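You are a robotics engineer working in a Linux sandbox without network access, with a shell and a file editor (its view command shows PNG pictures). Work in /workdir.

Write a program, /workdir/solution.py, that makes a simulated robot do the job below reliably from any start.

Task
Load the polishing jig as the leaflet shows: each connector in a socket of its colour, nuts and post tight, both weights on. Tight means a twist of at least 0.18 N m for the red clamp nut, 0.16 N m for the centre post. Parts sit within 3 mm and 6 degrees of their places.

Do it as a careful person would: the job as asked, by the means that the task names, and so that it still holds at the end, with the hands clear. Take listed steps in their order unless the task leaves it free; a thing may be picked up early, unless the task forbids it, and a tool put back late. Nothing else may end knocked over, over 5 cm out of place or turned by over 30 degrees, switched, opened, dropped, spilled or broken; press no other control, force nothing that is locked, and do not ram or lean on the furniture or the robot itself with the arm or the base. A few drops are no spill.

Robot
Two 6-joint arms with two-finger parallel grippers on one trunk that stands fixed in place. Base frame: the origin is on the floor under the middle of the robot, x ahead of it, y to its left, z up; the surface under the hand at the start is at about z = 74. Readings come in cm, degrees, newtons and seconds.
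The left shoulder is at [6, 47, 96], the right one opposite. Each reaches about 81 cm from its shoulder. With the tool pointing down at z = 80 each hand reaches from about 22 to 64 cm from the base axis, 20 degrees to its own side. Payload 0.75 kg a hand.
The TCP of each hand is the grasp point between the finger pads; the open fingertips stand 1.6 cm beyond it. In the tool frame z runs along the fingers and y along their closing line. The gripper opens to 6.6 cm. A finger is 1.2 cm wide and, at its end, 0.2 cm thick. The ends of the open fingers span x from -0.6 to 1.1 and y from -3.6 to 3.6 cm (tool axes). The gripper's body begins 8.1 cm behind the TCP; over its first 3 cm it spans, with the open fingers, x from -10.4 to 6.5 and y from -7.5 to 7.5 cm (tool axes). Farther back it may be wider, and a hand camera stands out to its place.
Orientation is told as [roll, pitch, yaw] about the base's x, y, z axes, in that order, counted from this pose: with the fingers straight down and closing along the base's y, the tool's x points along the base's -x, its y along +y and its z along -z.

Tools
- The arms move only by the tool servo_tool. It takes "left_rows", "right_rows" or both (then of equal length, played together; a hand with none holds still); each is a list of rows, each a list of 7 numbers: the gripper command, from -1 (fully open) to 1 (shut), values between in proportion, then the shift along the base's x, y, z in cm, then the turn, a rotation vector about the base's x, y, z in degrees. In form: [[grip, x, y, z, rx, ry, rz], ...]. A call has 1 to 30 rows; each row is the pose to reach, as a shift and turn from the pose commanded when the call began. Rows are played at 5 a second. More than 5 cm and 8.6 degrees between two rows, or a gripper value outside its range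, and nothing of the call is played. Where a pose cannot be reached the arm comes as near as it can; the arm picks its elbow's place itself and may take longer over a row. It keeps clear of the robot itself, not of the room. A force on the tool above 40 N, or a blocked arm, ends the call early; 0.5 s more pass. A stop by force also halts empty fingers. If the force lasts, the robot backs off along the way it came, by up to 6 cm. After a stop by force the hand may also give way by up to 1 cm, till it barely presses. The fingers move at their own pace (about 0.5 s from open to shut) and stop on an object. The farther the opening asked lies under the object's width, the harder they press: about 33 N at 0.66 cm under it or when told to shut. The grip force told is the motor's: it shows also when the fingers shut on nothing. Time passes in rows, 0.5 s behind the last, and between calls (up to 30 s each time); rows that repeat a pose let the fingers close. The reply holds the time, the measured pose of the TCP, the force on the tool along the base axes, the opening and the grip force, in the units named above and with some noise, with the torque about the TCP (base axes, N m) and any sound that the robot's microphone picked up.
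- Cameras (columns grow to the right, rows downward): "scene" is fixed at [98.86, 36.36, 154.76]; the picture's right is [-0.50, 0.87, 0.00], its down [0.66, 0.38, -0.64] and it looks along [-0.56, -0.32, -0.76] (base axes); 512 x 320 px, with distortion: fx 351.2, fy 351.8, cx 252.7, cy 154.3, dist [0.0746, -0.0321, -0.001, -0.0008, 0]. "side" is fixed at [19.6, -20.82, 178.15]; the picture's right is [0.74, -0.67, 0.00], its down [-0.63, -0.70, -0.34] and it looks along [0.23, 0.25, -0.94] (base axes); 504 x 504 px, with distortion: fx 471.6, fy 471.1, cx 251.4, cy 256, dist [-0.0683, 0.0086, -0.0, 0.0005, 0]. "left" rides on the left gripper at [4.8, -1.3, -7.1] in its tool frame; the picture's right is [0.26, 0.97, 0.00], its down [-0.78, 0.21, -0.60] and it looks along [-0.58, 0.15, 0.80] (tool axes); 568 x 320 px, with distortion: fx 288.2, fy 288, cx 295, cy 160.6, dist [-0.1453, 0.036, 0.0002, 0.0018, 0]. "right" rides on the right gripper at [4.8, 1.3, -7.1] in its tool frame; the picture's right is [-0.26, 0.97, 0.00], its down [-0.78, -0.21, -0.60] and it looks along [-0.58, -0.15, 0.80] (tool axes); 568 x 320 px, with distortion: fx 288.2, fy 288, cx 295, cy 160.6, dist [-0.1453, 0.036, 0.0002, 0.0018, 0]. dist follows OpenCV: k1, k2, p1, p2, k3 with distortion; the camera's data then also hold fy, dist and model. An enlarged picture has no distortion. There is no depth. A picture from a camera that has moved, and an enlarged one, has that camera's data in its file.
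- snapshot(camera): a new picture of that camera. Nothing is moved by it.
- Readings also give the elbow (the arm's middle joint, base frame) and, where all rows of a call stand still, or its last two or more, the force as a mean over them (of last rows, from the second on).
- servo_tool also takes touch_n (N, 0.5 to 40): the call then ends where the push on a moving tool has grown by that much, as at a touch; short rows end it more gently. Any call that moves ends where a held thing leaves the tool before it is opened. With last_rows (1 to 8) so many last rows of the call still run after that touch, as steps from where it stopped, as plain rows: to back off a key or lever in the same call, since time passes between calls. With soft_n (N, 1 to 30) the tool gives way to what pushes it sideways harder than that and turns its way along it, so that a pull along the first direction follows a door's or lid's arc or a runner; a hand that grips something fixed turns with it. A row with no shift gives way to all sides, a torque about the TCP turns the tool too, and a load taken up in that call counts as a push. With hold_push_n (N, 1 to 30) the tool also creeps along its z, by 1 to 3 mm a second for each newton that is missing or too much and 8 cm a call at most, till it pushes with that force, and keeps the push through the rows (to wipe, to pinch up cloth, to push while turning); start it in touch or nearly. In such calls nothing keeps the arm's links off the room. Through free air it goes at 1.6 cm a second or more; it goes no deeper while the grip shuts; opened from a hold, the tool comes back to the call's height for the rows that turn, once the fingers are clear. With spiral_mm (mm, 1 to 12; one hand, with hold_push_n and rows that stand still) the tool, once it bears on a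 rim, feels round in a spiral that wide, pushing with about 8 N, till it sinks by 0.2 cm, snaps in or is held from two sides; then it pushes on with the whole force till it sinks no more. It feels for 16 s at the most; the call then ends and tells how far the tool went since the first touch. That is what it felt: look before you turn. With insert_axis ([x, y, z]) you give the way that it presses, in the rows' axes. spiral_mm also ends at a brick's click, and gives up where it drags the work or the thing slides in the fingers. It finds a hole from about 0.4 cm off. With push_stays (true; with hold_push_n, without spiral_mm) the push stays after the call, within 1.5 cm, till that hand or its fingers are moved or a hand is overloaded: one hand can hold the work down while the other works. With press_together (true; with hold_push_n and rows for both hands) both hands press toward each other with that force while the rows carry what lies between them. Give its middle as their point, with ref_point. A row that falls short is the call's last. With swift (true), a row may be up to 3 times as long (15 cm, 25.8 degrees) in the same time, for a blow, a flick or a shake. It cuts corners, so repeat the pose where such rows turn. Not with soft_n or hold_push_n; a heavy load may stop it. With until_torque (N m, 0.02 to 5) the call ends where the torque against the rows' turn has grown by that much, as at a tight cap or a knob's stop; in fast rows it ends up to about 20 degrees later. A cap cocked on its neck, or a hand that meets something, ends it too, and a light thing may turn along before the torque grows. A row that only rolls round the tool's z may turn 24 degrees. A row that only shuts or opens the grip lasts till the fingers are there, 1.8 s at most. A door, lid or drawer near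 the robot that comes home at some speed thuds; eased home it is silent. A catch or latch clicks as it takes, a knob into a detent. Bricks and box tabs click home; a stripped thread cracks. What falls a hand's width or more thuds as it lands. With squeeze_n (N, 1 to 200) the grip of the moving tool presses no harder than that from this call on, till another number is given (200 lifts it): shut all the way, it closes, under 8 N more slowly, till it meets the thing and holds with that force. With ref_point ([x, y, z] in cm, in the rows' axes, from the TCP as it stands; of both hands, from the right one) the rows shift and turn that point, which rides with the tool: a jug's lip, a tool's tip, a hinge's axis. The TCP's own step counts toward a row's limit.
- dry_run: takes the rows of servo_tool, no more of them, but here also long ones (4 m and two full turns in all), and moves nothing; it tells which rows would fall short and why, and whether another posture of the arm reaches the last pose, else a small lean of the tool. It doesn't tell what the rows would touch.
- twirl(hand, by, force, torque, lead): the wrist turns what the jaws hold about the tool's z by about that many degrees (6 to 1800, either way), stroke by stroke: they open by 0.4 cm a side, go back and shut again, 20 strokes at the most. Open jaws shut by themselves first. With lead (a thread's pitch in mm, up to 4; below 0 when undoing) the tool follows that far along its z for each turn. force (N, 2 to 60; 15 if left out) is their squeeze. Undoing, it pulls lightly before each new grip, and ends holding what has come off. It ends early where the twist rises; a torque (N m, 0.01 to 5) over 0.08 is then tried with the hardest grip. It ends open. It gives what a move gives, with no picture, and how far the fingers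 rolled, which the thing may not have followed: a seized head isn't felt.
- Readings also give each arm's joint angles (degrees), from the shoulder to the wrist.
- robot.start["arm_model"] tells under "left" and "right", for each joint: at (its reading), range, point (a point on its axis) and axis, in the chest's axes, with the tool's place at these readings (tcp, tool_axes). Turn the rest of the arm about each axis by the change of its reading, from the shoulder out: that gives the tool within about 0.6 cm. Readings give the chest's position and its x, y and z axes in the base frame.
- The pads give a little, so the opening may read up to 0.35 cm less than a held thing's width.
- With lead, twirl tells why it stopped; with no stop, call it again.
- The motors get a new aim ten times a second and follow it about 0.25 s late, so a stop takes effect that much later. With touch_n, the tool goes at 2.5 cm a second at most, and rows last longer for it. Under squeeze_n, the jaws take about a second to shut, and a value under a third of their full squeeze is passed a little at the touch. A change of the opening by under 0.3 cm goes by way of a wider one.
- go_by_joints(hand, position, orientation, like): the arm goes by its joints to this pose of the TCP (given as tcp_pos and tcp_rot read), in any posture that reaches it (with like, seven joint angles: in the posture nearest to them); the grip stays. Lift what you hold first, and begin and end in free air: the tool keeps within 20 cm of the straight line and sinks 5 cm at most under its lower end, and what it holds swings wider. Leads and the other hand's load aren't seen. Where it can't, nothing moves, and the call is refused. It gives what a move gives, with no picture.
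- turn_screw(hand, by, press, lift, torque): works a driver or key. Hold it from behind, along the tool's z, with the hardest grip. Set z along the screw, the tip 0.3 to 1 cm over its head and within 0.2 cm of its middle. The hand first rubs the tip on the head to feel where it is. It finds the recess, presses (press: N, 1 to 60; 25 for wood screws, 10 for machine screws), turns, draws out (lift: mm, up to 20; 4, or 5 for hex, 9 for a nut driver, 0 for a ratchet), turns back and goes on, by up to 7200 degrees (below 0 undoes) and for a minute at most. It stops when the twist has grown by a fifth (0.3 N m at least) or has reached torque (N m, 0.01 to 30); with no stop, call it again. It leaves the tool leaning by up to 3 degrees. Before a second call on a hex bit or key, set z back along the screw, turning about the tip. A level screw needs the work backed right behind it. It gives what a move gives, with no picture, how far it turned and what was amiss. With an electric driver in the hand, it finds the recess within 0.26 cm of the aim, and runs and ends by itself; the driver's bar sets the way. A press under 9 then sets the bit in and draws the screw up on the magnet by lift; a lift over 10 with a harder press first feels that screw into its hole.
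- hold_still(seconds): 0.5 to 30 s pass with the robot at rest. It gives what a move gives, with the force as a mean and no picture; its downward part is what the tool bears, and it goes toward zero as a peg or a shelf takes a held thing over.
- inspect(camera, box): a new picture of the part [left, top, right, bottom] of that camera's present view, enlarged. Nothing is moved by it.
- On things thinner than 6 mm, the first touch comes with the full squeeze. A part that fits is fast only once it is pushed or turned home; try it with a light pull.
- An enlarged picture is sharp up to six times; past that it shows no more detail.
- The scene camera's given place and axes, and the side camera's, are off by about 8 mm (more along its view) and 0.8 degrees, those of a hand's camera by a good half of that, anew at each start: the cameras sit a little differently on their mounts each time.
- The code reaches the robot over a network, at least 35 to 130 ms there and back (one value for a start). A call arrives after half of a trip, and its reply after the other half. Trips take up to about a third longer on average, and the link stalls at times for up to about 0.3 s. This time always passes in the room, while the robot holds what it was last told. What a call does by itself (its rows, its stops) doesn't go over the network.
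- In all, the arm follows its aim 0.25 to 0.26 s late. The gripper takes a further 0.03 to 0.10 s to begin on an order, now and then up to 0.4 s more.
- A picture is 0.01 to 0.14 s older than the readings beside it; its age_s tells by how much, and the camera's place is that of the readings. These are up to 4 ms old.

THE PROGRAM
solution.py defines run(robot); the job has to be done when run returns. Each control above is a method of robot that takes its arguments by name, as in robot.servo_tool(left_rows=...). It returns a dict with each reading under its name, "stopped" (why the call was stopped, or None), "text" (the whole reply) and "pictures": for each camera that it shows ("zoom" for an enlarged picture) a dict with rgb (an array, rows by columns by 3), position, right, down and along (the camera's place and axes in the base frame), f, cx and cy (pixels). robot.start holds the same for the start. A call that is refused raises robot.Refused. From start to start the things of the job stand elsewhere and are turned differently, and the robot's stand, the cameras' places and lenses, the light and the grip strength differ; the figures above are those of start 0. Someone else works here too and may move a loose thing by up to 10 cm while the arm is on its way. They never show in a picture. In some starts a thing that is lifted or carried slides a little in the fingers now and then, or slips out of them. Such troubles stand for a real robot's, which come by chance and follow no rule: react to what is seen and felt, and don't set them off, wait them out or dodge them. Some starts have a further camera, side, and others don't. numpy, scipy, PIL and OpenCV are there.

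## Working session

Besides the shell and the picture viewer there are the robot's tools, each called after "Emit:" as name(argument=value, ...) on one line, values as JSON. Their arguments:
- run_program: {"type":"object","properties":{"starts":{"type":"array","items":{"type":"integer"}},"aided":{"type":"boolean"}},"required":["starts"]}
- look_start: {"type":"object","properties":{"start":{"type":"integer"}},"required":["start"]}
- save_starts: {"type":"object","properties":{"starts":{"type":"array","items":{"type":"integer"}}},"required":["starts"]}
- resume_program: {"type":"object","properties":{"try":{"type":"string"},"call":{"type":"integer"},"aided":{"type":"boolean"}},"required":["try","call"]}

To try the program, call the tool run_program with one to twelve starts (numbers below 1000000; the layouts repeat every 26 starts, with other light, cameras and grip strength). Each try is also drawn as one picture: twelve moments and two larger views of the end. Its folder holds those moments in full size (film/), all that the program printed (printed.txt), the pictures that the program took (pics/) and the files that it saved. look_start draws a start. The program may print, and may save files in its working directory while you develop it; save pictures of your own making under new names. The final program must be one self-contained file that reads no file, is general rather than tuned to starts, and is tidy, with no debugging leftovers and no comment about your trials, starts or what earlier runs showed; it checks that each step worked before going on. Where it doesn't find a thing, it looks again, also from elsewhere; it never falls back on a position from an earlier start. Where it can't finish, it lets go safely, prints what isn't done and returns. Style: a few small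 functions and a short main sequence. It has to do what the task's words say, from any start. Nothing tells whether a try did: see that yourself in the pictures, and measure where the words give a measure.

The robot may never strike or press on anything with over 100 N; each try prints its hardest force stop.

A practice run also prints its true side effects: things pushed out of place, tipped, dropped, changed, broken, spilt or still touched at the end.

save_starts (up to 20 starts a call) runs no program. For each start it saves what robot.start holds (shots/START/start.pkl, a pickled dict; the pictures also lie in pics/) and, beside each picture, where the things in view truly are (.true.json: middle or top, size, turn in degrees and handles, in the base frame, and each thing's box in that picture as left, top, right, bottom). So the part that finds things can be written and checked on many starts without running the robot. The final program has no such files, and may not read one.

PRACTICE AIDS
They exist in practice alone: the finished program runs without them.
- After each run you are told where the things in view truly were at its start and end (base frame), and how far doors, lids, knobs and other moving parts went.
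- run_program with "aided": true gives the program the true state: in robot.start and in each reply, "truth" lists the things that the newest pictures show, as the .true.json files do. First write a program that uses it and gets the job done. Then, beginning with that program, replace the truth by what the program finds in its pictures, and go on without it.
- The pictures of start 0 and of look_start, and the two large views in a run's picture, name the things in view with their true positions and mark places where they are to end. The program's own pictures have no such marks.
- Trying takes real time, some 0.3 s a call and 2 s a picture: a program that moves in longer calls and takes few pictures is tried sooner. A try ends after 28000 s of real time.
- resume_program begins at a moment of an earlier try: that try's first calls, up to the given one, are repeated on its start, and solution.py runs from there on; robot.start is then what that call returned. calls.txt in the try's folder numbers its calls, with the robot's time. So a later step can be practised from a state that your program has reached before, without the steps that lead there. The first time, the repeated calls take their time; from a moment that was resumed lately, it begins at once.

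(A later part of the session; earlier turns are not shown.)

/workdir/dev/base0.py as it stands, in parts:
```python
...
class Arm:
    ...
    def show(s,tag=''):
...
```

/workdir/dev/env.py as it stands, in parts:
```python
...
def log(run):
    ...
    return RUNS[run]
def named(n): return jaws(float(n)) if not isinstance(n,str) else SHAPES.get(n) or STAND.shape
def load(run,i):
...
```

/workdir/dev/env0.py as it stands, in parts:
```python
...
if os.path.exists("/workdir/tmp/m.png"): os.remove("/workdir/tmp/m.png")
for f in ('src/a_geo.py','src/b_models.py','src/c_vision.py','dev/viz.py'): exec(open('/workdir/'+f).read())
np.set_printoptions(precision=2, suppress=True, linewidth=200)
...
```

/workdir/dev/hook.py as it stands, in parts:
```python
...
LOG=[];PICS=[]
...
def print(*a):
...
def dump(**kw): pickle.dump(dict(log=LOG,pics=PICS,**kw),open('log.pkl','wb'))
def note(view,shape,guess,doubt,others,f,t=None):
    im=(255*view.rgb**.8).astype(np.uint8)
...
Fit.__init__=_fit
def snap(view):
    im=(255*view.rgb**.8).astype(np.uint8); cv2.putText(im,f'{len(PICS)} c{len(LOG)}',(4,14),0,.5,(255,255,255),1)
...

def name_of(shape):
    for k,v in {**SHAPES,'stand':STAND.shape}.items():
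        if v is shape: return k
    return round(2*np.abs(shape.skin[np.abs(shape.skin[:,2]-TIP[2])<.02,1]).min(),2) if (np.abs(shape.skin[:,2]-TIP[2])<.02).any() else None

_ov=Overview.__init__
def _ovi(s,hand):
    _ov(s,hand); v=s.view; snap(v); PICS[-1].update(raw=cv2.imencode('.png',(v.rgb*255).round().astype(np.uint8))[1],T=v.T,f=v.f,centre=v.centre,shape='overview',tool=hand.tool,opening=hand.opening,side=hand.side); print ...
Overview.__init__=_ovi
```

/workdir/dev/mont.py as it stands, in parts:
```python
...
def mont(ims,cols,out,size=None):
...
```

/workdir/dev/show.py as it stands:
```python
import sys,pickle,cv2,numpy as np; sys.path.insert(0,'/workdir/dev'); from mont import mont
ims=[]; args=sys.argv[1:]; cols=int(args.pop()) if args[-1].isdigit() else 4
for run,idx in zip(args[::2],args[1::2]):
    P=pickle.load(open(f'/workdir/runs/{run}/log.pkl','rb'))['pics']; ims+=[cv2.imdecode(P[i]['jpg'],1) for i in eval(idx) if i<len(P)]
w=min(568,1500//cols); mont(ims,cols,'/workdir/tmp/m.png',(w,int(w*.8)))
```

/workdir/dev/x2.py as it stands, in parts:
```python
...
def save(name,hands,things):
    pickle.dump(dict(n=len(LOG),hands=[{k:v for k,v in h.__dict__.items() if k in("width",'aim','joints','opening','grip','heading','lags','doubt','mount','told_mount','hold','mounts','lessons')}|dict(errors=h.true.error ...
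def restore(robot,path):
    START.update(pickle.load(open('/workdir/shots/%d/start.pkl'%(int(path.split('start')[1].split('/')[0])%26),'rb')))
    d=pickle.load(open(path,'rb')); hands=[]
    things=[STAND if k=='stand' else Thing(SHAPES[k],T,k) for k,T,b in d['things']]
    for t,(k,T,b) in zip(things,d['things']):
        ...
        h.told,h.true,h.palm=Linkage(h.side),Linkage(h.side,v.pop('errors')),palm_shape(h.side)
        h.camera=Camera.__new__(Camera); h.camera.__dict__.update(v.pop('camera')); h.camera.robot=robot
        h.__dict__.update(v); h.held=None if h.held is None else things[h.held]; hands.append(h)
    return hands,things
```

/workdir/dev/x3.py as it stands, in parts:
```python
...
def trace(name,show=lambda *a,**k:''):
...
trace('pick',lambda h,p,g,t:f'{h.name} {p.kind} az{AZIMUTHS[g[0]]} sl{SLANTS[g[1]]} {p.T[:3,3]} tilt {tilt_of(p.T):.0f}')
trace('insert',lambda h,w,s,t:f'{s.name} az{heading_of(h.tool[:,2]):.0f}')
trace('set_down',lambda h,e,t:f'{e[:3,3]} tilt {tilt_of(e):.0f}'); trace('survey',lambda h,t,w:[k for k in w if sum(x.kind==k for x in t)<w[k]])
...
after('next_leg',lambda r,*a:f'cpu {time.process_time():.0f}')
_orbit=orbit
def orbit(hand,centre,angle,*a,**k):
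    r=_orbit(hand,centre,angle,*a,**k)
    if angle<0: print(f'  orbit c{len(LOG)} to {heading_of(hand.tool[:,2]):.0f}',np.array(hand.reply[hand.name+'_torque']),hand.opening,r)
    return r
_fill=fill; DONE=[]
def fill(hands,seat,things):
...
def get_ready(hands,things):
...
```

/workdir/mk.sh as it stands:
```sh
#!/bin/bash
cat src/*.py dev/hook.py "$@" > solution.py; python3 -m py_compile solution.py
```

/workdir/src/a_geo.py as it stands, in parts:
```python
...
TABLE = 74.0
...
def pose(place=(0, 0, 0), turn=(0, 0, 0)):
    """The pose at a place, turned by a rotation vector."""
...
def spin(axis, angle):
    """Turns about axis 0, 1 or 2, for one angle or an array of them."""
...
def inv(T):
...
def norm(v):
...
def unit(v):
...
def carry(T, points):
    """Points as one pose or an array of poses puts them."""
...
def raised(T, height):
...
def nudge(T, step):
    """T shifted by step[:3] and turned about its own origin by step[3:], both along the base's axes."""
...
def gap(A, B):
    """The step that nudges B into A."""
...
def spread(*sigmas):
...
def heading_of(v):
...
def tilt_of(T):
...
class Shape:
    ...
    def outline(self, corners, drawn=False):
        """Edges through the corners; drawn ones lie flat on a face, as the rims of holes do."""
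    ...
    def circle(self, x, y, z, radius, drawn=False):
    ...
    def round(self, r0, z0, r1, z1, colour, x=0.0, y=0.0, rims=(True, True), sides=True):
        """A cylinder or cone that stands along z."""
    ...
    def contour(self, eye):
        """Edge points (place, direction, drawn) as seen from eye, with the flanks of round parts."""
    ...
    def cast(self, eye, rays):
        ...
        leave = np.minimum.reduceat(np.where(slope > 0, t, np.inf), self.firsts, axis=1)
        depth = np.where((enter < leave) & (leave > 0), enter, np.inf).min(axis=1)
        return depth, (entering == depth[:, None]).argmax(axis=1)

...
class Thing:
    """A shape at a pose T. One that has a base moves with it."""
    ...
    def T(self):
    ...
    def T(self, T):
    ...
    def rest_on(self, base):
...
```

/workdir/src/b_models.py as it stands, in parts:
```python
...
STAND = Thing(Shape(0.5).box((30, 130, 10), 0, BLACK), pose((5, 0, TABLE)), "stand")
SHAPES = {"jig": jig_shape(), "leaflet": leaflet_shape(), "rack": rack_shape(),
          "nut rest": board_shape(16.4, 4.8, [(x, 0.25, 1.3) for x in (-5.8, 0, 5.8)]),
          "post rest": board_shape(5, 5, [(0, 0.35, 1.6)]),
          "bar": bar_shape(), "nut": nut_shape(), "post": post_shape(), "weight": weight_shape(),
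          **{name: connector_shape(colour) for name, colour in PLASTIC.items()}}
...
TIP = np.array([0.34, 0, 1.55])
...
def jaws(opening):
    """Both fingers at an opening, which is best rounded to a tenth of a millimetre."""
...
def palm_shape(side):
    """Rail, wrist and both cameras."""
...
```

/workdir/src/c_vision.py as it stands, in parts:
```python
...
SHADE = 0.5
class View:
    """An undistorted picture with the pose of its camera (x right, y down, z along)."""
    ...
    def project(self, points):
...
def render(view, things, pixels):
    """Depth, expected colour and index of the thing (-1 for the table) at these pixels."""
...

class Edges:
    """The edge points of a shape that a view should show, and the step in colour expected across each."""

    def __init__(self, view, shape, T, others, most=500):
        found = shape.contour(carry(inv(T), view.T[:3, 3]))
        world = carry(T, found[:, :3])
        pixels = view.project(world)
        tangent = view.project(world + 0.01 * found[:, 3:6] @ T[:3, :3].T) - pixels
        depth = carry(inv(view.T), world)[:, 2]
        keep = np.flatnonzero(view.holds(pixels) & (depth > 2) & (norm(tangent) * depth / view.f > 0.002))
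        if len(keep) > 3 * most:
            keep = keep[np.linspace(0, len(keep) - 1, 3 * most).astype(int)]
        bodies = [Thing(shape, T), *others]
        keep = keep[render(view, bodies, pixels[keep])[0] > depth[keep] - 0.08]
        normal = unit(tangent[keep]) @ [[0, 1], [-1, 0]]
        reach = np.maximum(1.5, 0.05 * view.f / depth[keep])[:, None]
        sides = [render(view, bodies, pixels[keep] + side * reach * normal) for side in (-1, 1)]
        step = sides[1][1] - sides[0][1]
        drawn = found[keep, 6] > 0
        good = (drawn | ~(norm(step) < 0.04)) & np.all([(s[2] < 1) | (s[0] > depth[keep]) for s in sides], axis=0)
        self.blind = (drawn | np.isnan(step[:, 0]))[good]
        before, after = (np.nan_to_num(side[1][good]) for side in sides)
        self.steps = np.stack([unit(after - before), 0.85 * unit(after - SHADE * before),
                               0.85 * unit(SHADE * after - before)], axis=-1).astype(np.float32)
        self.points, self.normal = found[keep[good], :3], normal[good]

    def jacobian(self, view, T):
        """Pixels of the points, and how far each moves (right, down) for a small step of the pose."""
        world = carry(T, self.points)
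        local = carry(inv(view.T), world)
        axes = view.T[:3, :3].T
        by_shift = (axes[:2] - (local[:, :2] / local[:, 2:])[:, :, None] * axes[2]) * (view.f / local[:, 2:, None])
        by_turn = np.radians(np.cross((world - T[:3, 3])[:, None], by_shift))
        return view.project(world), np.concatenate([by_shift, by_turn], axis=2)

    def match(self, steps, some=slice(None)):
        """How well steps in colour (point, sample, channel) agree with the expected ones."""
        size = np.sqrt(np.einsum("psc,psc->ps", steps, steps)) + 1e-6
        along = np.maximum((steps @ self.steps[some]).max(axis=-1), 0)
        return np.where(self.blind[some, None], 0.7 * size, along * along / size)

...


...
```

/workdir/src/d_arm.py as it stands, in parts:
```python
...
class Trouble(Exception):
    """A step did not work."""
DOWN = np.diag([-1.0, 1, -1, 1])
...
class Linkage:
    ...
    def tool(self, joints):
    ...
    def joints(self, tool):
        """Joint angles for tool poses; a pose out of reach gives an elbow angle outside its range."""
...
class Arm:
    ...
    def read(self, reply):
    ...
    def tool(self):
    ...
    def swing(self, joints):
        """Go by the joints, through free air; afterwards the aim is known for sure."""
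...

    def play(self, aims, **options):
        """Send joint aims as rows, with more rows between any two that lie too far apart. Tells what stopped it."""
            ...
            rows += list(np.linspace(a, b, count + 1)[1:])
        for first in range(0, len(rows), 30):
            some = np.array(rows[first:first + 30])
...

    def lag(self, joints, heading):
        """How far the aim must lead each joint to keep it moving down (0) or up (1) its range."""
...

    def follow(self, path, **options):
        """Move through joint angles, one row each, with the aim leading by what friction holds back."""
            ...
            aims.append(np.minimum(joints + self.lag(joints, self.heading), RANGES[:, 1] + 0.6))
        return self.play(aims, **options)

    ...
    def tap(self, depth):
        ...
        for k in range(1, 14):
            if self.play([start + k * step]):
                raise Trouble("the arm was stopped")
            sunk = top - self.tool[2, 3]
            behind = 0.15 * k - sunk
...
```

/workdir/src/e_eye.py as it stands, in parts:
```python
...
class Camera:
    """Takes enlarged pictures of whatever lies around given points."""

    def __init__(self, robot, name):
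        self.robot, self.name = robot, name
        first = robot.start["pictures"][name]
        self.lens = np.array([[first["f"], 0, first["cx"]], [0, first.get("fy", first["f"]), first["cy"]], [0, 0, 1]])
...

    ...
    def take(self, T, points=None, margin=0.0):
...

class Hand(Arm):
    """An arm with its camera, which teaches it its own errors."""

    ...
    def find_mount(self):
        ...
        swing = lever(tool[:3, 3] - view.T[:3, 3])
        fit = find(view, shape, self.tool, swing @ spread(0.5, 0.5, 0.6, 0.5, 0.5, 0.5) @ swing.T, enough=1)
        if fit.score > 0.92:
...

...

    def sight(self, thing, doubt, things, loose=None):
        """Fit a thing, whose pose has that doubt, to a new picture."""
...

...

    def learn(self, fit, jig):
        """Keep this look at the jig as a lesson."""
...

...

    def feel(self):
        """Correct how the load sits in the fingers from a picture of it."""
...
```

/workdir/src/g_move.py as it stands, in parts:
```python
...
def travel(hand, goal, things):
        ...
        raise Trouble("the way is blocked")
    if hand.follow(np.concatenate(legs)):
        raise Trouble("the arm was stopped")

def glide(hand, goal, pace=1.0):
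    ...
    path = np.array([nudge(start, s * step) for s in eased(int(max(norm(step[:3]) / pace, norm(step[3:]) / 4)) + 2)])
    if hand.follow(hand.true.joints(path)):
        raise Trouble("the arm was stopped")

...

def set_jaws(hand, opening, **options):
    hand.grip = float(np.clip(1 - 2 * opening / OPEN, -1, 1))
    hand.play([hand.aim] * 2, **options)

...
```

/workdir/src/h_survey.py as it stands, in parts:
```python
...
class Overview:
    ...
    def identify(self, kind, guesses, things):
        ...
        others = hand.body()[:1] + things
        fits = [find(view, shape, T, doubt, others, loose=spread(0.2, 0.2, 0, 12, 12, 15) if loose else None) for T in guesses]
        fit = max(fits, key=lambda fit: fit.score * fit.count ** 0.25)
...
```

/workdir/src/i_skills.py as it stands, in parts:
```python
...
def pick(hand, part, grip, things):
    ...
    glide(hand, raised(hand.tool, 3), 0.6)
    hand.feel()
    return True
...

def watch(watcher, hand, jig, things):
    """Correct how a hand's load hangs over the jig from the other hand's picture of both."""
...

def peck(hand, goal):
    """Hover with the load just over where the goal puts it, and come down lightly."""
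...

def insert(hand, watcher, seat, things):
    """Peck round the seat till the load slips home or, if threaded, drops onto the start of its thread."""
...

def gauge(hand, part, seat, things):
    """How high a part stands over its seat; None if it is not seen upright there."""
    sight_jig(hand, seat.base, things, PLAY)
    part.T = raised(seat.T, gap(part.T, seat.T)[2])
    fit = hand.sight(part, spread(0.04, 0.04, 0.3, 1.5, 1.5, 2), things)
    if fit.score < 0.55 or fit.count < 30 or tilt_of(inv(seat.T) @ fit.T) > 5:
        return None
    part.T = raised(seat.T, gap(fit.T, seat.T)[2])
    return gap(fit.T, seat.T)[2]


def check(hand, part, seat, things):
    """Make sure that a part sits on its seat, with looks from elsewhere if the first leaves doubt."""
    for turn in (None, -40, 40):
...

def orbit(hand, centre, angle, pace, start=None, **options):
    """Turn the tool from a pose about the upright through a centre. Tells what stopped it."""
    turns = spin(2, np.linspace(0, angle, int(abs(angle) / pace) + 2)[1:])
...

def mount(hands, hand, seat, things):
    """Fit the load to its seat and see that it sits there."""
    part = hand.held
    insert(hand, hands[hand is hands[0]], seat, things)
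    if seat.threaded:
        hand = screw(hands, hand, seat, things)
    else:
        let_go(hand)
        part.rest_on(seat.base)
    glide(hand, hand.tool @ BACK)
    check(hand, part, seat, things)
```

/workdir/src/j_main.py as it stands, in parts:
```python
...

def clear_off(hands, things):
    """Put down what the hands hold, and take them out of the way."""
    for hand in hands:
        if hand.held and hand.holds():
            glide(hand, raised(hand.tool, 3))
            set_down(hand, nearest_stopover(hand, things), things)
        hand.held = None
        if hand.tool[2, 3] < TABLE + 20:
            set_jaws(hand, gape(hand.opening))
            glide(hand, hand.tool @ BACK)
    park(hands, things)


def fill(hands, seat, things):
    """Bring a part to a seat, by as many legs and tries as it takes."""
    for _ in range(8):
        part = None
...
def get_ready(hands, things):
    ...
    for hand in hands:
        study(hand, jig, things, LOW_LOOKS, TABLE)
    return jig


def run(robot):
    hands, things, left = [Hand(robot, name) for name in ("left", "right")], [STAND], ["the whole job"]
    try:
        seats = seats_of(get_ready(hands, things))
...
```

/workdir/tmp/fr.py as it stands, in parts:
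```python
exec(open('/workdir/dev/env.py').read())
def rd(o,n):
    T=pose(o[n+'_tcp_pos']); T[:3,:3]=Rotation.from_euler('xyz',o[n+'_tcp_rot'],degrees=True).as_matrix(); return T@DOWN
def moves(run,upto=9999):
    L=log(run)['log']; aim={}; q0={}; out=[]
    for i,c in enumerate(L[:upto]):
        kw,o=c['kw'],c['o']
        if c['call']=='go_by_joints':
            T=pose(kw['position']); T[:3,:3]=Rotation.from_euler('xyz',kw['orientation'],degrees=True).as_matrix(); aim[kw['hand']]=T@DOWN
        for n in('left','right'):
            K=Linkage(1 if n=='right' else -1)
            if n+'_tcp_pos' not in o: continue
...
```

```bash
cd /workdir && cp -r src tmp/src_v2 && python3 - <<'E'
def sub(f,a,b,n=1):
    s=open(f).read(); assert s.count(a)>=1,(f,a); open(f,'w').write(s.replace(a,b,n))
def between(f,a,b,new):
    s=open(f).read(); i=s.index(a); j=s.index(b,i) if b else len(s); open(f,'w').write(s[:i]+new+s[j:])
sub('src/a_geo.py','(enter < leave) & (leave > 0)','(enter < leave) & (enter > 0)')
between('src/c_vision.py','class Edges:',None,'''class Edges:
    """The edge points of a shape at T that a view should show, and the step in colour expected across each."""

    def __init__(self, view, shape, T, others, most=500):
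        found = shape.contour(carry(inv(T), view.T[:3, 3]))
        world = carry(T, found[:, :3])
        pixels = view.project(world)
        tangent = view.project(world + 0.01 * found[:, 3:6] @ T[:3, :3].T) - pixels
        depth = carry(inv(view.T), world)[:, 2]
        keep = np.flatnonzero(view.holds(pixels) & (depth > 2) & (norm(tangent) * depth / view.f > 0.002))
        if len(keep) > 3 * most:
            keep = keep[np.linspace(0, len(keep) - 1, 3 * most).astype(int)]
        bodies = [Thing(shape, T), *others]
        keep = keep[render(view, bodies, pixels[keep])[0] > depth[keep] - 0.08]
        normal = unit(tangent[keep]) @ [[0, 1], [-1, 0]]
        reach = np.maximum(1.5, 0.05 * view.f / depth[keep])[:, None]
        sides = [render(view, bodies, pixels[keep] + side * reach * normal) for side in (-1, 1)]
        step = sides[1][1] - sides[0][1]
        drawn = found[keep, 6] > 0
        good = (drawn | ~(norm(step) < 0.04)) & np.all([(s[2] < 1) | (s[0] > depth[keep]) for s in sides], axis=0)
        self.blind = (drawn | np.isnan(step[:, 0]))[good]
        before, after = (np.nan_to_num(side[1][good]) for side in sides)
        self.steps = np.stack([unit(after - before), 0.85 * unit(after - SHADE * before),
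                               0.85 * unit(SHADE * after - before)], axis=-1).astype(np.float32)
        self.view, self.ray = view, T[:3, 3] - view.T[:3, 3]
        self.pixels, self.normal = pixels[keep[good]], normal[good]
        self.moves = self.jacobian(world[keep[good]], T[:3, 3])

    def jacobian(self, points, origin):
        """How far each point moves in the picture (right, down) for a small step of the pose."""
        local, axes = carry(inv(self.view.T), points), self.view.T[:3, :3].T
        by_shift = (axes[:2] - (local[:, :2] / local[:, 2:])[:, :, None] * axes[2]) * (self.view.f / local[:, 2:, None])
        return np.concatenate([by_shift, np.radians(np.cross((points - origin)[:, None], by_shift))], axis=2)

    def match(self, steps, some=slice(None)):
        """How well steps in colour (point, sample, channel) agree with the expected ones."""
        size = np.sqrt(np.einsum("psc,psc->ps", steps, steps)) + 1e-6
        along = np.maximum((steps @ self.steps[some]).max(axis=-1), 0)
        return np.where(self.blind[some, None], 0.7 * size, along * along / size)

    def seek(self, reach):
        """Find, so many pixels along each point's normal at most, the likeliest edge: its offset and strength."""
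        stride = max(reach / 10, 0.5)
        offsets = np.arange(-12, 13) * stride
        line = self.pixels[:, None] + offsets[:, None] * self.normal[:, None]
        aside = 1.2 * (self.normal @ [[0, 1], [-1, 0]])[:, None]
        colours = sum(self.view.colours(line + k * aside, max(0.7, round(stride * 0.7, 1))) for k in (-1, 0, 1)) / 3
        score = self.match(colours[:, 4:] - colours[:, :-4])
        peak = (score[:, 1:-1] >= score[:, :-2]) & (score[:, 1:-1] >= score[:, 2:])
        best = (peak * np.sqrt(score[:, 1:-1]) * np.exp(-0.7 * (offsets[3:-3] / reach) ** 2)).argmax(axis=1)
        a, b, c = (score[np.arange(len(score)), best + k] for k in range(3))
        shift = np.clip(0.5 * (a - c) / np.minimum(a - 2 * b + c, -1e-6), -0.5, 0.5)
        self.reach, self.offset, self.strength = reach, offsets[best + 3] + shift * stride, b * peak.any(axis=1)
        self.slopes = np.einsum("pi,pik->pk", self.normal, self.moves)

    def vote(self, step, width):
        """The normal equations of the edges that agree with a step. A thing's size tells its distance poorly."""
        trust = np.clip(self.strength / 0.08 - 0.2, 0, 1) * min(1, 60 / len(self.offset)) / (0.15 + self.reach / 8) ** 2
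        miss = (self.offset - self.slopes @ step) / (width * max(self.reach, 2.5))
        weighted = self.slopes.T * trust / (1 + miss ** 2) ** 2
        depth = np.r_[self.ray, 0, 0, 0] * 0.15 / (np.linalg.svd(np.cov(self.pixels.T))[1][1] ** 0.5 + 1)
        damping = inv(np.eye(6) + weighted @ self.slopes @ np.outer(depth, depth))
        return damping @ weighted @ self.slopes, damping @ weighted @ self.offset

    def found(self, step):
        """Which points lie on an edge after a step."""
        close = max(1.2, 0.03 * self.view.f / norm(self.ray))
        return (np.abs(self.offset - self.slopes @ step) < close) & (self.strength > 0.025)


class Fit:
    """A shape's pose T as some views show it, the doubt that is left, and the share of its edges found (score)."""

    def __init__(self, views, shape, guess, doubt, others=(), start=None, reaches=(12, 8, 5, 3, 2)):
        self.T, self.score, self.count = guess if start is None else start, 0.0, 0
        prior = inv(doubt + 1e-8 * np.eye(6))
        for reach in reaches:
            seen = [Edges(view, shape, self.T, others) for view in views]
            seen = [edges for edges in seen if len(edges.pixels) >= 12]
            if not seen:
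                self.score = 0.0
                return
            scales = np.array([edges.view.f / norm(edges.ray) for edges in seen])
            for edges, scale in zip(seen, scales / scales.max()):
                edges.seek(max(2, reach * scale))
            step, pull = np.zeros(6), prior @ gap(guess, self.T)
            for width in (1, 0.7, 0.5, 0.35, 0.3, 0.3):
                info, push = map(sum, zip(*(edges.vote(step, width) for edges in seen)))
                step = np.linalg.solve(info + prior, push + pull)
            found = np.concatenate([edges.found(step) for edges in seen])
            self.T, self.doubt, self.count, self.score = nudge(self.T, step), inv(info + prior), len(found), found.mean()


def search(view, shape, guess, doubt, others=(), keep=3):
    """Poses within the doubt about a guess at which the picture looks most like the shape."""
    edges = Edges(view, shape, guess, others, 200)
    if len(edges.pixels) < 12:
        return []
    some = np.linspace(0, len(edges.pixels) - 1, 110).astype(int)
    root = np.linalg.cholesky(doubt + 1e-8 * np.eye(6))
    pixels, moves, normal = edges.pixels[some], edges.moves[some] @ root, edges.normal[some, None]
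    _, sizes, axes = np.linalg.svd(moves.reshape(-1, 6) / np.sqrt(len(some)), full_matrices=False)
    rng = np.random.default_rng(0)
    tries = np.r_[np.zeros((1, 6)), rng.normal(size=(2500, 6))]
    for width in np.clip(sizes[0] / 4, 2, min(12, max(2, np.ptp(pixels, axis=0).min() / 6))) * np.array([1, .7, .5]):
        at = pixels[:, None] + (moves @ tries.T).transpose(0, 2, 1)
        sides = [view.colours(at + k * max(width, 1.5) * normal, round(max(width * 0.6, 0.7), 1)) for k in (-1, 1)]
        score = np.sqrt(np.minimum(edges.match(sides[1] - sides[0], some), 0.4)).mean(axis=0)
        best = tries[np.argsort(0.002 * (tries ** 2).sum(axis=1) - score)[:40]]
        scatter = rng.normal(size=(1200, 6)) * np.minimum(0.7 * width / (sizes + 1e-6), 0.6)
        tries = np.r_[best, np.repeat(best, 30, axis=0) + scatter @ axes]
    chosen = []
    for one in best:
        if all(norm((one - other) @ axes.T * sizes) > 6 for other in chosen):
            chosen.append(one)
    return [nudge(guess, root @ one) for one in chosen[:keep]]


def find(views, shape, guess, doubt, others=(), enough=0.85, loose=None):
    """The best fit of a shape within the doubt about a guess; with more doubt (loose) if that fits far better."""
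    best = Fit(views, shape, guess, doubt, others)
    for view in views:
        for start in search(view, shape, guess, doubt, others) if best.score < enough else ():
            fit = Fit(views, shape, guess, doubt, others, start, (8, 5, 3, 2))
            if fit.score * np.sqrt(fit.count) > best.score * np.sqrt(best.count):
                best = fit
    if loose is not None and best.score < 0.78:
        wide = find(views, shape, guess, doubt + loose, others)
        if wide.score > best.score + 0.1:
            return wide
    return best
''')
# arm
between('src/d_arm.py','        for first in range(0, len(rows), 30):','    def lag(','''        while rows:
            steps = gap(self.told.tool(np.array(rows[:30])), self.told.tool(self.aim))
            count = np.append(norm(steps[:, 3:]) > 75, True).argmax()
            order = {self.name + "_rows": np.insert(steps[:count], 0, self.grip, axis=1).tolist()}
            self.read(self.robot.servo_tool(**order))
            self.aim, rows = rows[count - 1], rows[count:]
            if self.reply["stopped"]:
                self.aim = self.joints + self.lags.mean(axis=0)
                raise Trouble("the arm was " + self.reply["stopped"])

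''')
sub('src/d_arm.py','def play(self, aims, **options):','def play(self, aims):')
sub('src/d_arm.py',' Tells what stopped it."""','"""')
sub('src/d_arm.py','def follow(self, path, **options):','def follow(self, path):')
sub('src/d_arm.py','        return self.play(aims, **options)','        self.play(aims)')
sub('src/d_arm.py','''            if self.play([start + k * step]):
                raise Trouble("the arm was stopped")
''','''            self.play([start + k * step])
''')
sub('src/g_move.py','''    if hand.follow(np.concatenate(legs)):
        raise Trouble("the arm was stopped")''','    hand.follow(np.concatenate(legs))')
sub('src/g_move.py','''    if hand.follow(hand.true.joints(path)):
        raise Trouble("the arm was stopped")''','    hand.follow(hand.true.joints(path))')
sub('src/g_move.py','def set_jaws(hand, opening, **options):','def set_jaws(hand, opening):')
sub('src/g_move.py','* 2, **options)','* 2)')
# eye
sub('src/e_eye.py','fit = find(view, shape, self.tool,','fit = find([view], shape, self.tool,')
sub('src/h_survey.py','fits = [find(view, shape,','fits = [find([view], shape,')
sub('src/e_eye.py','''class Hand(Arm):''','''class Onlooker(Camera):
    """The fixed scene camera. It takes its bearings from the jig in each picture."""

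    def __init__(self, robot):
        super().__init__(robot, "scene")
        self.doubt = spread(1.5, 1.5, 0.7, 0.8, 0.8, 2.5)

    def views(self, jig, points, things):
        """A new picture of the jig and some points, in a list that is empty if the jig was not made out."""
        around = np.r_[points, carry(jig.T, jig.shape.edges[:, :3])]
        view = View(self.take(self.T, around, 0.3 + 2 * self.doubt[0, 0] ** 0.5), self.T)
        fit = find([view], jig.shape, jig.T, self.doubt, [thing for thing in things if thing is not jig], 0.8)
        if fit.score < 0.6 or fit.count < 100:
            return []
        view.T = self.T = jig.T @ inv(fit.T) @ self.T
        self.doubt = spread(0.15, 0.15, 0.1, 0.2, 0.2, 0.6)
        return [view]


class Hand(Arm):''')
between('src/e_eye.py','    def sight(self','    def learn(','''    def sight(self, thing, doubt, things, loose=None, views=()):
        """Fit a thing, whose pose has that doubt, to a new picture and any further views."""
        view = self.view(carry(thing.T, thing.shape.edges[:, :3]), 0.7 + 2.5 * np.sqrt(doubt.diagonal()[:3].max()))
        others = [other for other in self.body() + things if other not in (thing, self.held)]
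        return find([view, *views], thing.shape, thing.T, doubt, others, loose=loose)

    def spot(self, thing, doubt, things, loose=None):
        """Correct a thing's pose from a new picture. Tells whether it was there."""
        fit = self.sight(thing, doubt, things, loose)
        if fit.score > 0.55:
            thing.T = fit.T
        return fit.score > 0.55

''')
between('src/e_eye.py','    def feel(self',None,'''    def feel(self, things, jig=None):
        """Correct how the load sits in the fingers from a picture of it, and over the jig from the onlooker's too."""
        part = self.held
        if not self.holds():
            raise Trouble("it slipped out")
        points = carry(self.tool @ self.hold, part.shape.edges[:, :3])
        views = [self.view(points, 0.8)]
        part.T, others = self.tool @ self.hold, self.body()[::2] + things
        views += self.onlooker.views(jig, points, others) if jig else []
        others.remove(part)
        fit = find(views, part.shape, part.T, self.slip(0.06, 0.04, 0.06, 1.5, 1.5, 1.5), others, 0.7,
                   self.slip(0.3, 0.1, 0.3, 3, 8, 4))
        if fit.score > 0.5:
            part.T, self.hold = fit.T, inv(self.tool) @ fit.T
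''')
sub('src/e_eye.py','''    def __init__(self, robot, name):
        super().__init__(robot, name)
        self.camera = Camera(robot, name)''','''    def __init__(self, robot, name, onlooker):
        super().__init__(robot, name)
        self.camera, self.onlooker = Camera(robot, name), onlooker''')
sub('src/j_main.py','''    hands, things, left = [Hand(robot, name) for name in ("left", "right")], [STAND], ["the whole job"]
''','''    onlooker = Onlooker(robot)
    hands, things, left = [Hand(robot, name, onlooker) for name in ("left", "right")], [STAND], ["the whole job"]
''')
sub('src/j_main.py','''        study(hand, jig, things, LOW_LOOKS, TABLE)
''','''        study(hand, jig, things, LOW_LOOKS, TABLE)
    hands[0].onlooker.views(jig, jig.T[None, :3, 3], things)
''')
s=open('src/i_skills.py').read().replace('hand.feel()','hand.feel(things)'); open('src/i_skills.py','w').write(s)
between('src/i_skills.py','def watch(','def peck(','')
between('src/i_skills.py','def insert(','def gauge(','''def insert(hand, seat, things):
    """Peck round the seat till the load slips home or, if threaded, drops onto the start of its thread."""
    jig = seat.base
    goal = lambda height=seat.entry + 0.7: raised(seat.T @ inv(hand.hold), height)
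    approach(hand, goal, jig, things)
    for aside in PECKS:
        hand.feel(things, jig)
        peck(hand, pose(aside) @ goal(seat.entry))
        hand.feel(things, jig)
        miss = gap(hand.tool @ hand.hold, seat.T)
        if seat.threaded and norm(miss[:2]) < 0.05 and miss[2] < seat.entry:
            return
        if not seat.threaded and miss[2] < seat.entry - 0.15 and sink(hand, goal(0)) < 0.3:
            return
        glide(hand, goal(), 0.6)
    raise Trouble("it would not go on")


''')
between('src/i_skills.py','def gauge(','def check(','''def gauge(hand, part, seat, things):
    """How high a part stands over its seat; None if it is not seen upright there."""
    sight_jig(hand, seat.base, things, PLAY)
    part.T = raised(seat.T, gap(part.T, seat.T)[2])
    views = hand.onlooker.views(seat.base, carry(part.T, part.shape.edges[:, :3]), hand.body() + things)
    fit = hand.sight(part, spread(0.04, 0.04, 0.3, 1.5, 1.5, 2), things, views=views)
    if fit.score < 0.55 or fit.count < 30 or tilt_of(inv(seat.T) @ fit.T) > 5:
        return None
    part.T = raised(seat.T, gap(fit.T, seat.T)[2])
    return gap(fit.T, seat.T)[2]


''')
between('src/i_skills.py','def orbit(','def mount(','''def orbit(hand, part, start, angle, pace=6):
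    """Turn the tool from a pose about the upright through a part. Tells the twist that it then reads."""
    centre = pose(part.T[:3, 3])
    turns = spin(2, np.linspace(0, angle, int(abs(angle) / pace) + 2)[1:])
    hand.follow(hand.true.joints(centre @ turns @ inv(centre) @ start))
    return hand.reply[hand.name + "_torque"][2]


def screw(hand, part, seat, slant, first, last, things):
    """Turn a part down its thread, stroke by stroke, and in small steps at the end, till it is tight."""
    grasp = lambda azimuth: pose(part.T[:3, 3]) @ spin(2, azimuth) @ GRIPS[part.kind].poses[0, slant]
    hand.width, twists = GRIPS[part.kind].widths[0], [0.0]
    set_jaws(hand, gape(hand.width))
    approach(hand, lambda: grasp(first) @ BACK, seat.base, things)
    glide(hand, grasp(first), 0.8)
    for stroke in range(3300 // (first - last)):
        if stroke % 4 == 0:
            height = gauge(hand, part, seat, things)
            if height is None or height > max(seat.entry + 0.1 - stroke * (first - last) / 3600, 0.25):
                raise Trouble("it does not go down its thread")
        settle(hand, grasp(first), pose(TIP), FINE * 2)
        set_jaws(hand, 0)
        if not hand.holds():
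            raise Trouble("the fingers missed it")
        step = 15 if gap(part.T, seat.T)[2] < 0.07 or max(twists) > LOADED else first - last
        for azimuth in range(first, last, -step):
            twists.append(orbit(hand, part, grasp(azimuth), -step))
            if twists[-1] > TIGHT or np.sum(np.array(twists) > LOADED) > 10:
                return set_jaws(hand, gape(hand.width))
        set_jaws(hand, gape(hand.width))
        part.T = raised(part.T, (last - first) / 3600)
        orbit(hand, part, grasp(last), first - last, 7)
    raise Trouble("it did not get tight")


LOADED, TIGHT = 0.24, 0.34


''')
between('src/i_skills.py','def mount(',None,'''def mount(hands, hand, seat, things):
    """Fit the load to its seat, screw it down if it is threaded, and see that it sits there."""
    part = hand.held
    insert(hand, seat, things)
    if seat.threaded:
        orbit(hand, part, hand.tool, -45, 4)
    let_go(hand)
    part.rest_on(seat.base)
    glide(hand, hand.tool @ BACK)
    if seat.threaded:
        hand, *arc = widest_arc(hands, part, seat, things)
        park([other for other in hands if other is not hand], things)
        screw(hand, part, seat, *arc, things)
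        glide(hand, hand.tool @ BACK)
    check(hand, part, seat, things)
''')
between('src/j_main.py','def clear_off(','def fill(','''def clear_off(hands, things):
    """Put down what the hands hold, and take them out of the way."""
    for hand in hands:
        if hand.held and hand.holds():
            glide(hand, raised(hand.tool, 6))
            hand.swing(hand.joints)
            set_down(hand, nearest_stopover(hand, things), things)
        hand.held = None
        if hand.tool[2, 3] < TABLE + 20:
            set_jaws(hand, gape(hand.opening))
            glide(hand, hand.tool @ BACK)
        park([hand], things)
        hand.swing(hand.told.joints(parking(hand)))


''')
# hook
between('dev/hook.py','def note(','def snap(','''def drawn(view,shape,T,others,label):
    im=(255*view.rgb**.8).astype(np.uint8); e=Edges(view,shape,T,others)
    if len(e.pixels)>2:
        e.seek(2)
        for u,ok in zip(e.pixels,e.found(np.zeros(6))):
            cv2.circle(im,tuple((u*16).round().astype(int).tolist()),10,(255,255,0) if ok else (255,0,255),-1,cv2.LINE_AA,4)
    cv2.putText(im,label,(4,14),0,.5,(255,255,255),1); return im
def note(views,shape,guess,doubt,others,f):
    raw=lambda v: dict(raw=cv2.imencode('.png',(v.rgb*255).round().astype(np.uint8))[1],T=v.T,f=v.f,centre=v.centre)
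    PICS.append(dict(views=[raw(v) for v in views],guess=guess,doubt=doubt,shape=name_of(shape),others=[(name_of(t.shape),t.T) for t in others],fit=f.T,score=f.score,count=f.count,log=len(LOG)))
    print(f'    #{len(PICS)-1} c{len(LOG)} {name_of(shape)}{"*"*len(views)} {f.score:.2f}/{f.count}',gap(f.T,guess))
_find=find; DEPTH=[0]
def find(views,shape,guess,doubt,others=(),*a,**k):
    DEPTH[0]+=1; f=_find(views,shape,guess,doubt,others,*a,**k); DEPTH[0]-=1
    if not DEPTH[0]: note(views,shape,guess,doubt,others,f)
    return f
''')
between('dev/hook.py','def snap(','def name_of','''def snap(v,**k):
    PICS.append(dict(views=[dict(raw=cv2.imencode('.png',(v.rgb*255).round().astype(np.uint8))[1],T=v.T,f=v.f,centre=v.centre)],log=len(LOG),**k))

''')
between('dev/hook.py','    return round(2*np.abs','_ov=','''    if len(shape.firsts)==4 and shape.low[2]<-20: return 'palm%d'%(1 if shape.skin[shape.skin[:,0]>6,1].mean()>0 else -1)
    return round(2*np.abs(shape.skin[np.abs(shape.skin[:,2]-TIP[2])<.02,1]).min(),2) if (np.abs(shape.skin[:,2]-TIP[2])<.02).any() else None

''')
between('dev/hook.py','    _ov(s,hand);','Overview.__init__=','''    _ov(s,hand); snap(s.view,shape='overview',tool=hand.tool,opening=hand.opening,side=hand.side); print(f'  #{len(PICS)-1} overview',hand.name,hand.tool[:3,3])
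''')
between('dev/env.py','def named(',None,'''PALMS={'palm1':palm_shape(1),'palm-1':palm_shape(-1)}
def named(n): return jaws(float(n)) if not isinstance(n,str) else SHAPES.get(n) or PALMS.get(n) or STAND.shape
def load(run,i):
    p=dict(log(run)['pics'][i]); p['views']=[View(dict(rgb=cv2.imdecode(v['raw'],1),f=v['f'],cx=v['centre'][0],cy=v['centre'][1]),v['T']) for v in p.get('views',[p])]
    p['others']=[Thing(named(n),T,n) for n,T in p.get('others',[]) if n is not None]
    return type('P',(),p)
exec('def drawn('+open('/workdir/dev/hook.py').read().split('def drawn(')[1].split('def note(')[0])
''')
open('dev/show.py','w').write('''exec(open('/workdir/dev/env.py').read())
ims=[]; args=sys.argv[1:]; cols=int(args.pop()) if args[-1].isdigit() else 4
for run,idx in zip(args[::2],args[1::2]):
    for i in eval(idx):
        p=load(run,i)
        for v in p.views:
            if hasattr(p,'fit'): im=drawn(v,named(p.shape),p.fit,p.others,f'{i} c{p.log} {p.score:.2f}/{p.count}')
            else: im=(255*v.rgb**.8).astype(np.uint8); cv2.putText(im,f'{i} c{p.log}',(4,14),0,.5,(255,255,255),1)
            ims.append(im[...,::-1].copy())
w=min(568,1500//cols); mont(ims,cols,'/workdir/tmp/m.png',(w,int(w*.63)))
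''')
sub('dev/x2.py',"h.camera.robot=robot\n","h.camera.robot=robot; h.onlooker=on\n")
sub('dev/x2.py',"    d=pickle.load(open(path,'rb')); hands=[]\n","    d=pickle.load(open(path,'rb')); hands=[]; on=Onlooker.__new__(Onlooker); on.__dict__.update(d['on']); on.robot=robot\n")
sub('dev/x2.py',"pickle.dump(dict(n=len(LOG),","pickle.dump(dict(n=len(LOG),on={k:v for k,v in hands[0].onlooker.__dict__.items() if k!='robot'},")
sub('dev/x3.py',"trace('insert',lambda h,w,s,t:","trace('insert',lambda h,s,t:")
between('dev/x3.py','_orbit=orbit','_fill=','''_orbit=orbit
def orbit(hand,part,start,angle,*a):
    r=_orbit(hand,part,start,angle,*a)
    if angle<0: print(f'  orbit c{len(LOG)} to {heading_of(hand.tool[:,2]):.0f}',np.array(hand.reply[hand.name+'_torque']),hand.opening)
    return r
''')
E
cat dev/mont.py; cat > tmp/t1.py <<'E'
exec(open('/workdir/dev/env.py').read())
# regression: new Fit on old pictures
import collections
R=collections.defaultdict(list)
for run in ('026_start0','026_start3'):
  for i,p in enumerate(log(run)['pics'][:130]):
    if 'fit' not in p or p['score']<.6: continue
    p=load(run,i); f=find(p.views,named(p.shape),p.guess,p.doubt,p.others); R[str(p.shape)].append([p.score,f.score,*np.abs(gap(f.T,p.fit))])
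for k,v in R.items(): v=np.array(v); print(k,len(v),v.mean(0),v.max(0)[2:])
E
python3 tmp/t1.py
```

```text
import sys,pickle,cv2,numpy as np
def mont(ims,cols,out,size=None):
    w,h=size or (max(i.shape[1] for i in ims),max(i.shape[0] for i in ims))
    def fit(i):
        k=min(w/i.shape[1],h/i.shape[0]); i=cv2.resize(i,None,fx=k,fy=k,interpolation=cv2.INTER_AREA if k<1 else cv2.INTER_CUBIC) if abs(k-1)>1e-3 else i
        o=np.zeros((h,w,3),np.uint8); o[:i.shape[0],:i.shape[1]]=i[:h,:w]; return o
    ims=[fit(i) for i in ims]
    while len(ims)%cols: ims.append(np.zeros_like(ims[0]))
    cv2.imwrite(out,np.vstack([np.hstack(ims[i:i+cols]) for i in range(0,len(ims),cols)])[...,::-1])
if __name__=='__main__':
    d=pickle.load(open(sys.argv[1]+'/log.pkl','rb'))
    idx=eval(sys.argv[2]); g=float(sys.argv[4]) if len(sys.argv)>4 else 1
    ims=[(255*(d['pics'][i]['rgb']/255.)**g).astype(np.uint8) for i in idx]
    mont(ims,int(sys.argv[3]),'tmp/m.png')
6.6 4 [0.98 0.96 0.08 0.04 0.15 0.07 0.02 0.32] [0.31 0.17 0.59 0.28 0.08 1.28]
jig 75 [0.94 0.93 0.   0.   0.01 0.   0.   0.  ] [0.03 0.02 0.08 0.03 0.02 0.09]
leaflet 4 [0.99 0.92 0.12 0.07 0.09 0.06 0.04 0.06] [0.18 0.1  0.14 0.1  0.06 0.1 ]
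rack 12 [0.89 0.89 0.01 0.01 0.01 0.01 0.01 0.01] [0.04 0.02 0.05 0.04 0.05 0.03]
weight 4 [0.86 0.87 0.13 0.25 0.13 0.03 0.02 0.05] [0.4  0.81 0.37 0.1  0.06 0.11]
nut 11 [0.85 0.8  0.11 0.17 0.18 2.81 0.97 0.52] [ 0.42  0.74  0.96 28.56  8.9   5.25]
bar 6 [0.97 0.96 0.1  0.05 0.12 0.03 0.04 0.02] [0.21 0.13 0.18 0.05 0.08 0.07]
nut rest 2 [0.81 0.8  0.03 0.13 0.07 0.01 0.   0.  ] [0.03 0.15 0.08 0.01 0.01 0.01]
post rest 2 [0.75 0.67 0.7  0.56 0.65 0.05 0.1  0.06] [1.21 1.1  1.09 0.08 0.2  0.12]
post 2 [ 0.9   0.45  0.3   0.84  0.17 18.65  6.15  0.19] [ 0.56  1.69  0.22 37.3  12.26  0.35]
blue 25 [0.92 0.91 0.01 0.01 0.02 0.14 0.05 0.11] [0.04 0.05 0.08 1.15 0.32 0.41]
beige 20 [0.88 0.88 0.01 0.01 0.02 0.06 0.04 0.11] [0.06 0.02 0.1  0.27 0.16 0.26]
teal 12 [0.83 0.77 0.08 0.05 0.07 0.81 1.32 1.  ] [0.51 0.25 0.33 3.6  7.43 6.53]
```

```bash
cd /workdir && cat > dev/ed.py <<'E'
def sub(f,a,b,n=1):
    s=open(f).read(); assert s.count(a)>=1,(f,a); open(f,'w').write(s.replace(a,b,n))
def between(f,a,b,new):
    s=open(f).read(); i=s.index(a); j=s.index(b,i) if b else len(s); open(f,'w').write(s[:i]+new+s[j:])
E
python3 - <<'E'
exec(open('dev/ed.py').read())
between('src/c_vision.py','    def vote(','    def found(','''    def vote(self, step, width):
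        """The normal equations of the edges that agree with a step, allowing that blur swells or shrinks an outline."""
        trust = np.clip(self.strength / 0.08 - 0.2, 0, 1) * min(1, 60 / len(self.offset)) / (0.15 + self.reach / 8) ** 2
        weight = trust / (1 + ((self.offset - self.slopes @ step) / (width * max(self.reach, 2.5))) ** 2) ** 2
        columns = np.c_[self.slopes, self.offset, self.outward]
        sums = columns.T * weight @ columns
        sums -= np.outer(sums[7], sums[7]) / (sums[7, 7] + 4)
        return sums[:6, :6], sums[:6, 6]

''')
sub('src/c_vision.py','''        self.view, self.ray = view''','''        self.outward = ((sides[0][2] == 0) * 1.0 - (sides[1][2] == 0))[good]
        self.view, self.ray = view''')
sub('dev/show.py','im[...,::-1].copy()','im')
E
python3 tmp/t1.py
```

```text
6.6 4 [0.98 0.95 0.08 0.04 0.15 0.08 0.02 0.32] [0.29 0.17 0.51 0.3  0.05 1.24]
jig 75 [0.94 0.94 0.   0.   0.   0.   0.   0.  ] [0.   0.   0.   0.01 0.02 0.01]
leaflet 4 [0.99 0.99 0.04 0.01 0.01 0.02 0.02 0.02] [0.06 0.02 0.03 0.04 0.04 0.05]
rack 12 [0.89 0.9  0.01 0.02 0.03 0.02 0.03 0.01] [0.09 0.12 0.2  0.06 0.14 0.02]
weight 4 [0.86 0.79 0.16 0.35 0.16 0.08 0.01 0.03] [0.59 1.18 0.52 0.3  0.02 0.08]
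nut 11 [0.85 0.8  0.14 0.24 0.25 2.81 0.98 0.57] [ 0.51  1.19  1.46 28.5   9.06  5.87]
bar 6 [0.97 0.94 0.04 0.04 0.06 0.02 0.02 0.01] [0.17 0.18 0.21 0.04 0.04 0.01]
nut rest 2 [0.81 0.81 0.03 0.16 0.09 0.03 0.01 0.01] [0.06 0.28 0.16 0.05 0.01 0.03]
post rest 2 [0.75 0.64 0.24 0.09 0.29 0.05 0.07 0.02] [0.34 0.14 0.42 0.06 0.12 0.02]
post 2 [ 0.9   0.65  0.2   0.69  0.15 18.75  5.79  1.2 ] [ 0.37  1.38  0.24 37.51 11.57  2.39]
blue 25 [0.92 0.91 0.01 0.01 0.01 0.09 0.06 0.18] [0.02 0.07 0.05 0.69 0.26 0.9 ]
beige 20 [0.88 0.88 0.01 0.   0.02 0.04 0.05 0.19] [0.04 0.01 0.09 0.26 0.18 0.85]
teal 12 [0.83 0.77 0.08 0.05 0.05 0.67 1.36 0.93] [0.6  0.32 0.26 3.83 7.74 5.79]
```

```bash
cd /workdir && cat > dev/e17.py <<'E'
def probe(hands,seat,things,n):
    while True:
        hand,grip,end,part=next_leg(hands,seat,things); park([o for o in hands if o is not hand],things)
        if pick(hand,part,grip,things):
            if norm(gap(end,seat.T)[:3])<.1: break
            set_down(hand,end,things)
    seat.T=end; jig=seat.base
    goal=lambda height=seat.entry+.7: raised(seat.T@inv(hand.hold),height)
    approach(hand,goal,jig,things); hand.feel(things,jig); grip=carry(hand.hold,GRIPS[part.kind].point)
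    print('PROBE',part.kind,hand.name,heading_of(hand.tool[:,2]),tilt_of(hand.tool@DOWN))
    for k in range(n):
        aside=carry(spin(2,137.5*k),((0,.25,0,.1,0,.15)[k%6],0,0))
        hand.feel(things,jig); c=len(LOG); peck(hand,pose(aside)@goal(seat.entry)); a=gap(hand.tool@hand.hold,seat.T); lv=carry(hand.tool,grip)[2]-seat.T[2,3]-GRIPS[part.kind].point[2]
        hand.feel(things,jig); print('DATA',part.kind,k,len(LOG)-c,'aside',aside[:2],'arm',a[:3],f'level {lv:.3f}','seen',gap(hand.tool@hand.hold,seat.T))
        glide(hand,goal(),.6)
    return hand
def run1(robot):
    on=Onlooker(robot); hands=[Hand(robot,n,on) for n in('left','right')]; things=[STAND]; seats=seats_of(get_ready(hands,things))
    fill(hands,seats[4],things)
    hand=probe(hands,seats[10],things,8); part=hand.held
    insert(hand,seats[10],things); orbit(hand,part,hand.tool,-45,4); let_go(hand); part.rest_on(seats[10].base); glide(hand,hand.tool@BACK); gauge(hand,part,seats[10],things)
    save('nut',hands,things)
    hand=probe(hands,seats[12],things,8); save('post',hands,things); mount(hands,hand,seats[12],things); save('screwed',hands,things)
    for s in seats[13:]: fill(hands,s,things)
    clear_off(hands,things)
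E
./mk.sh dev/x2.py dev/x3.py dev/e17.py
```

```text
(no output)
```

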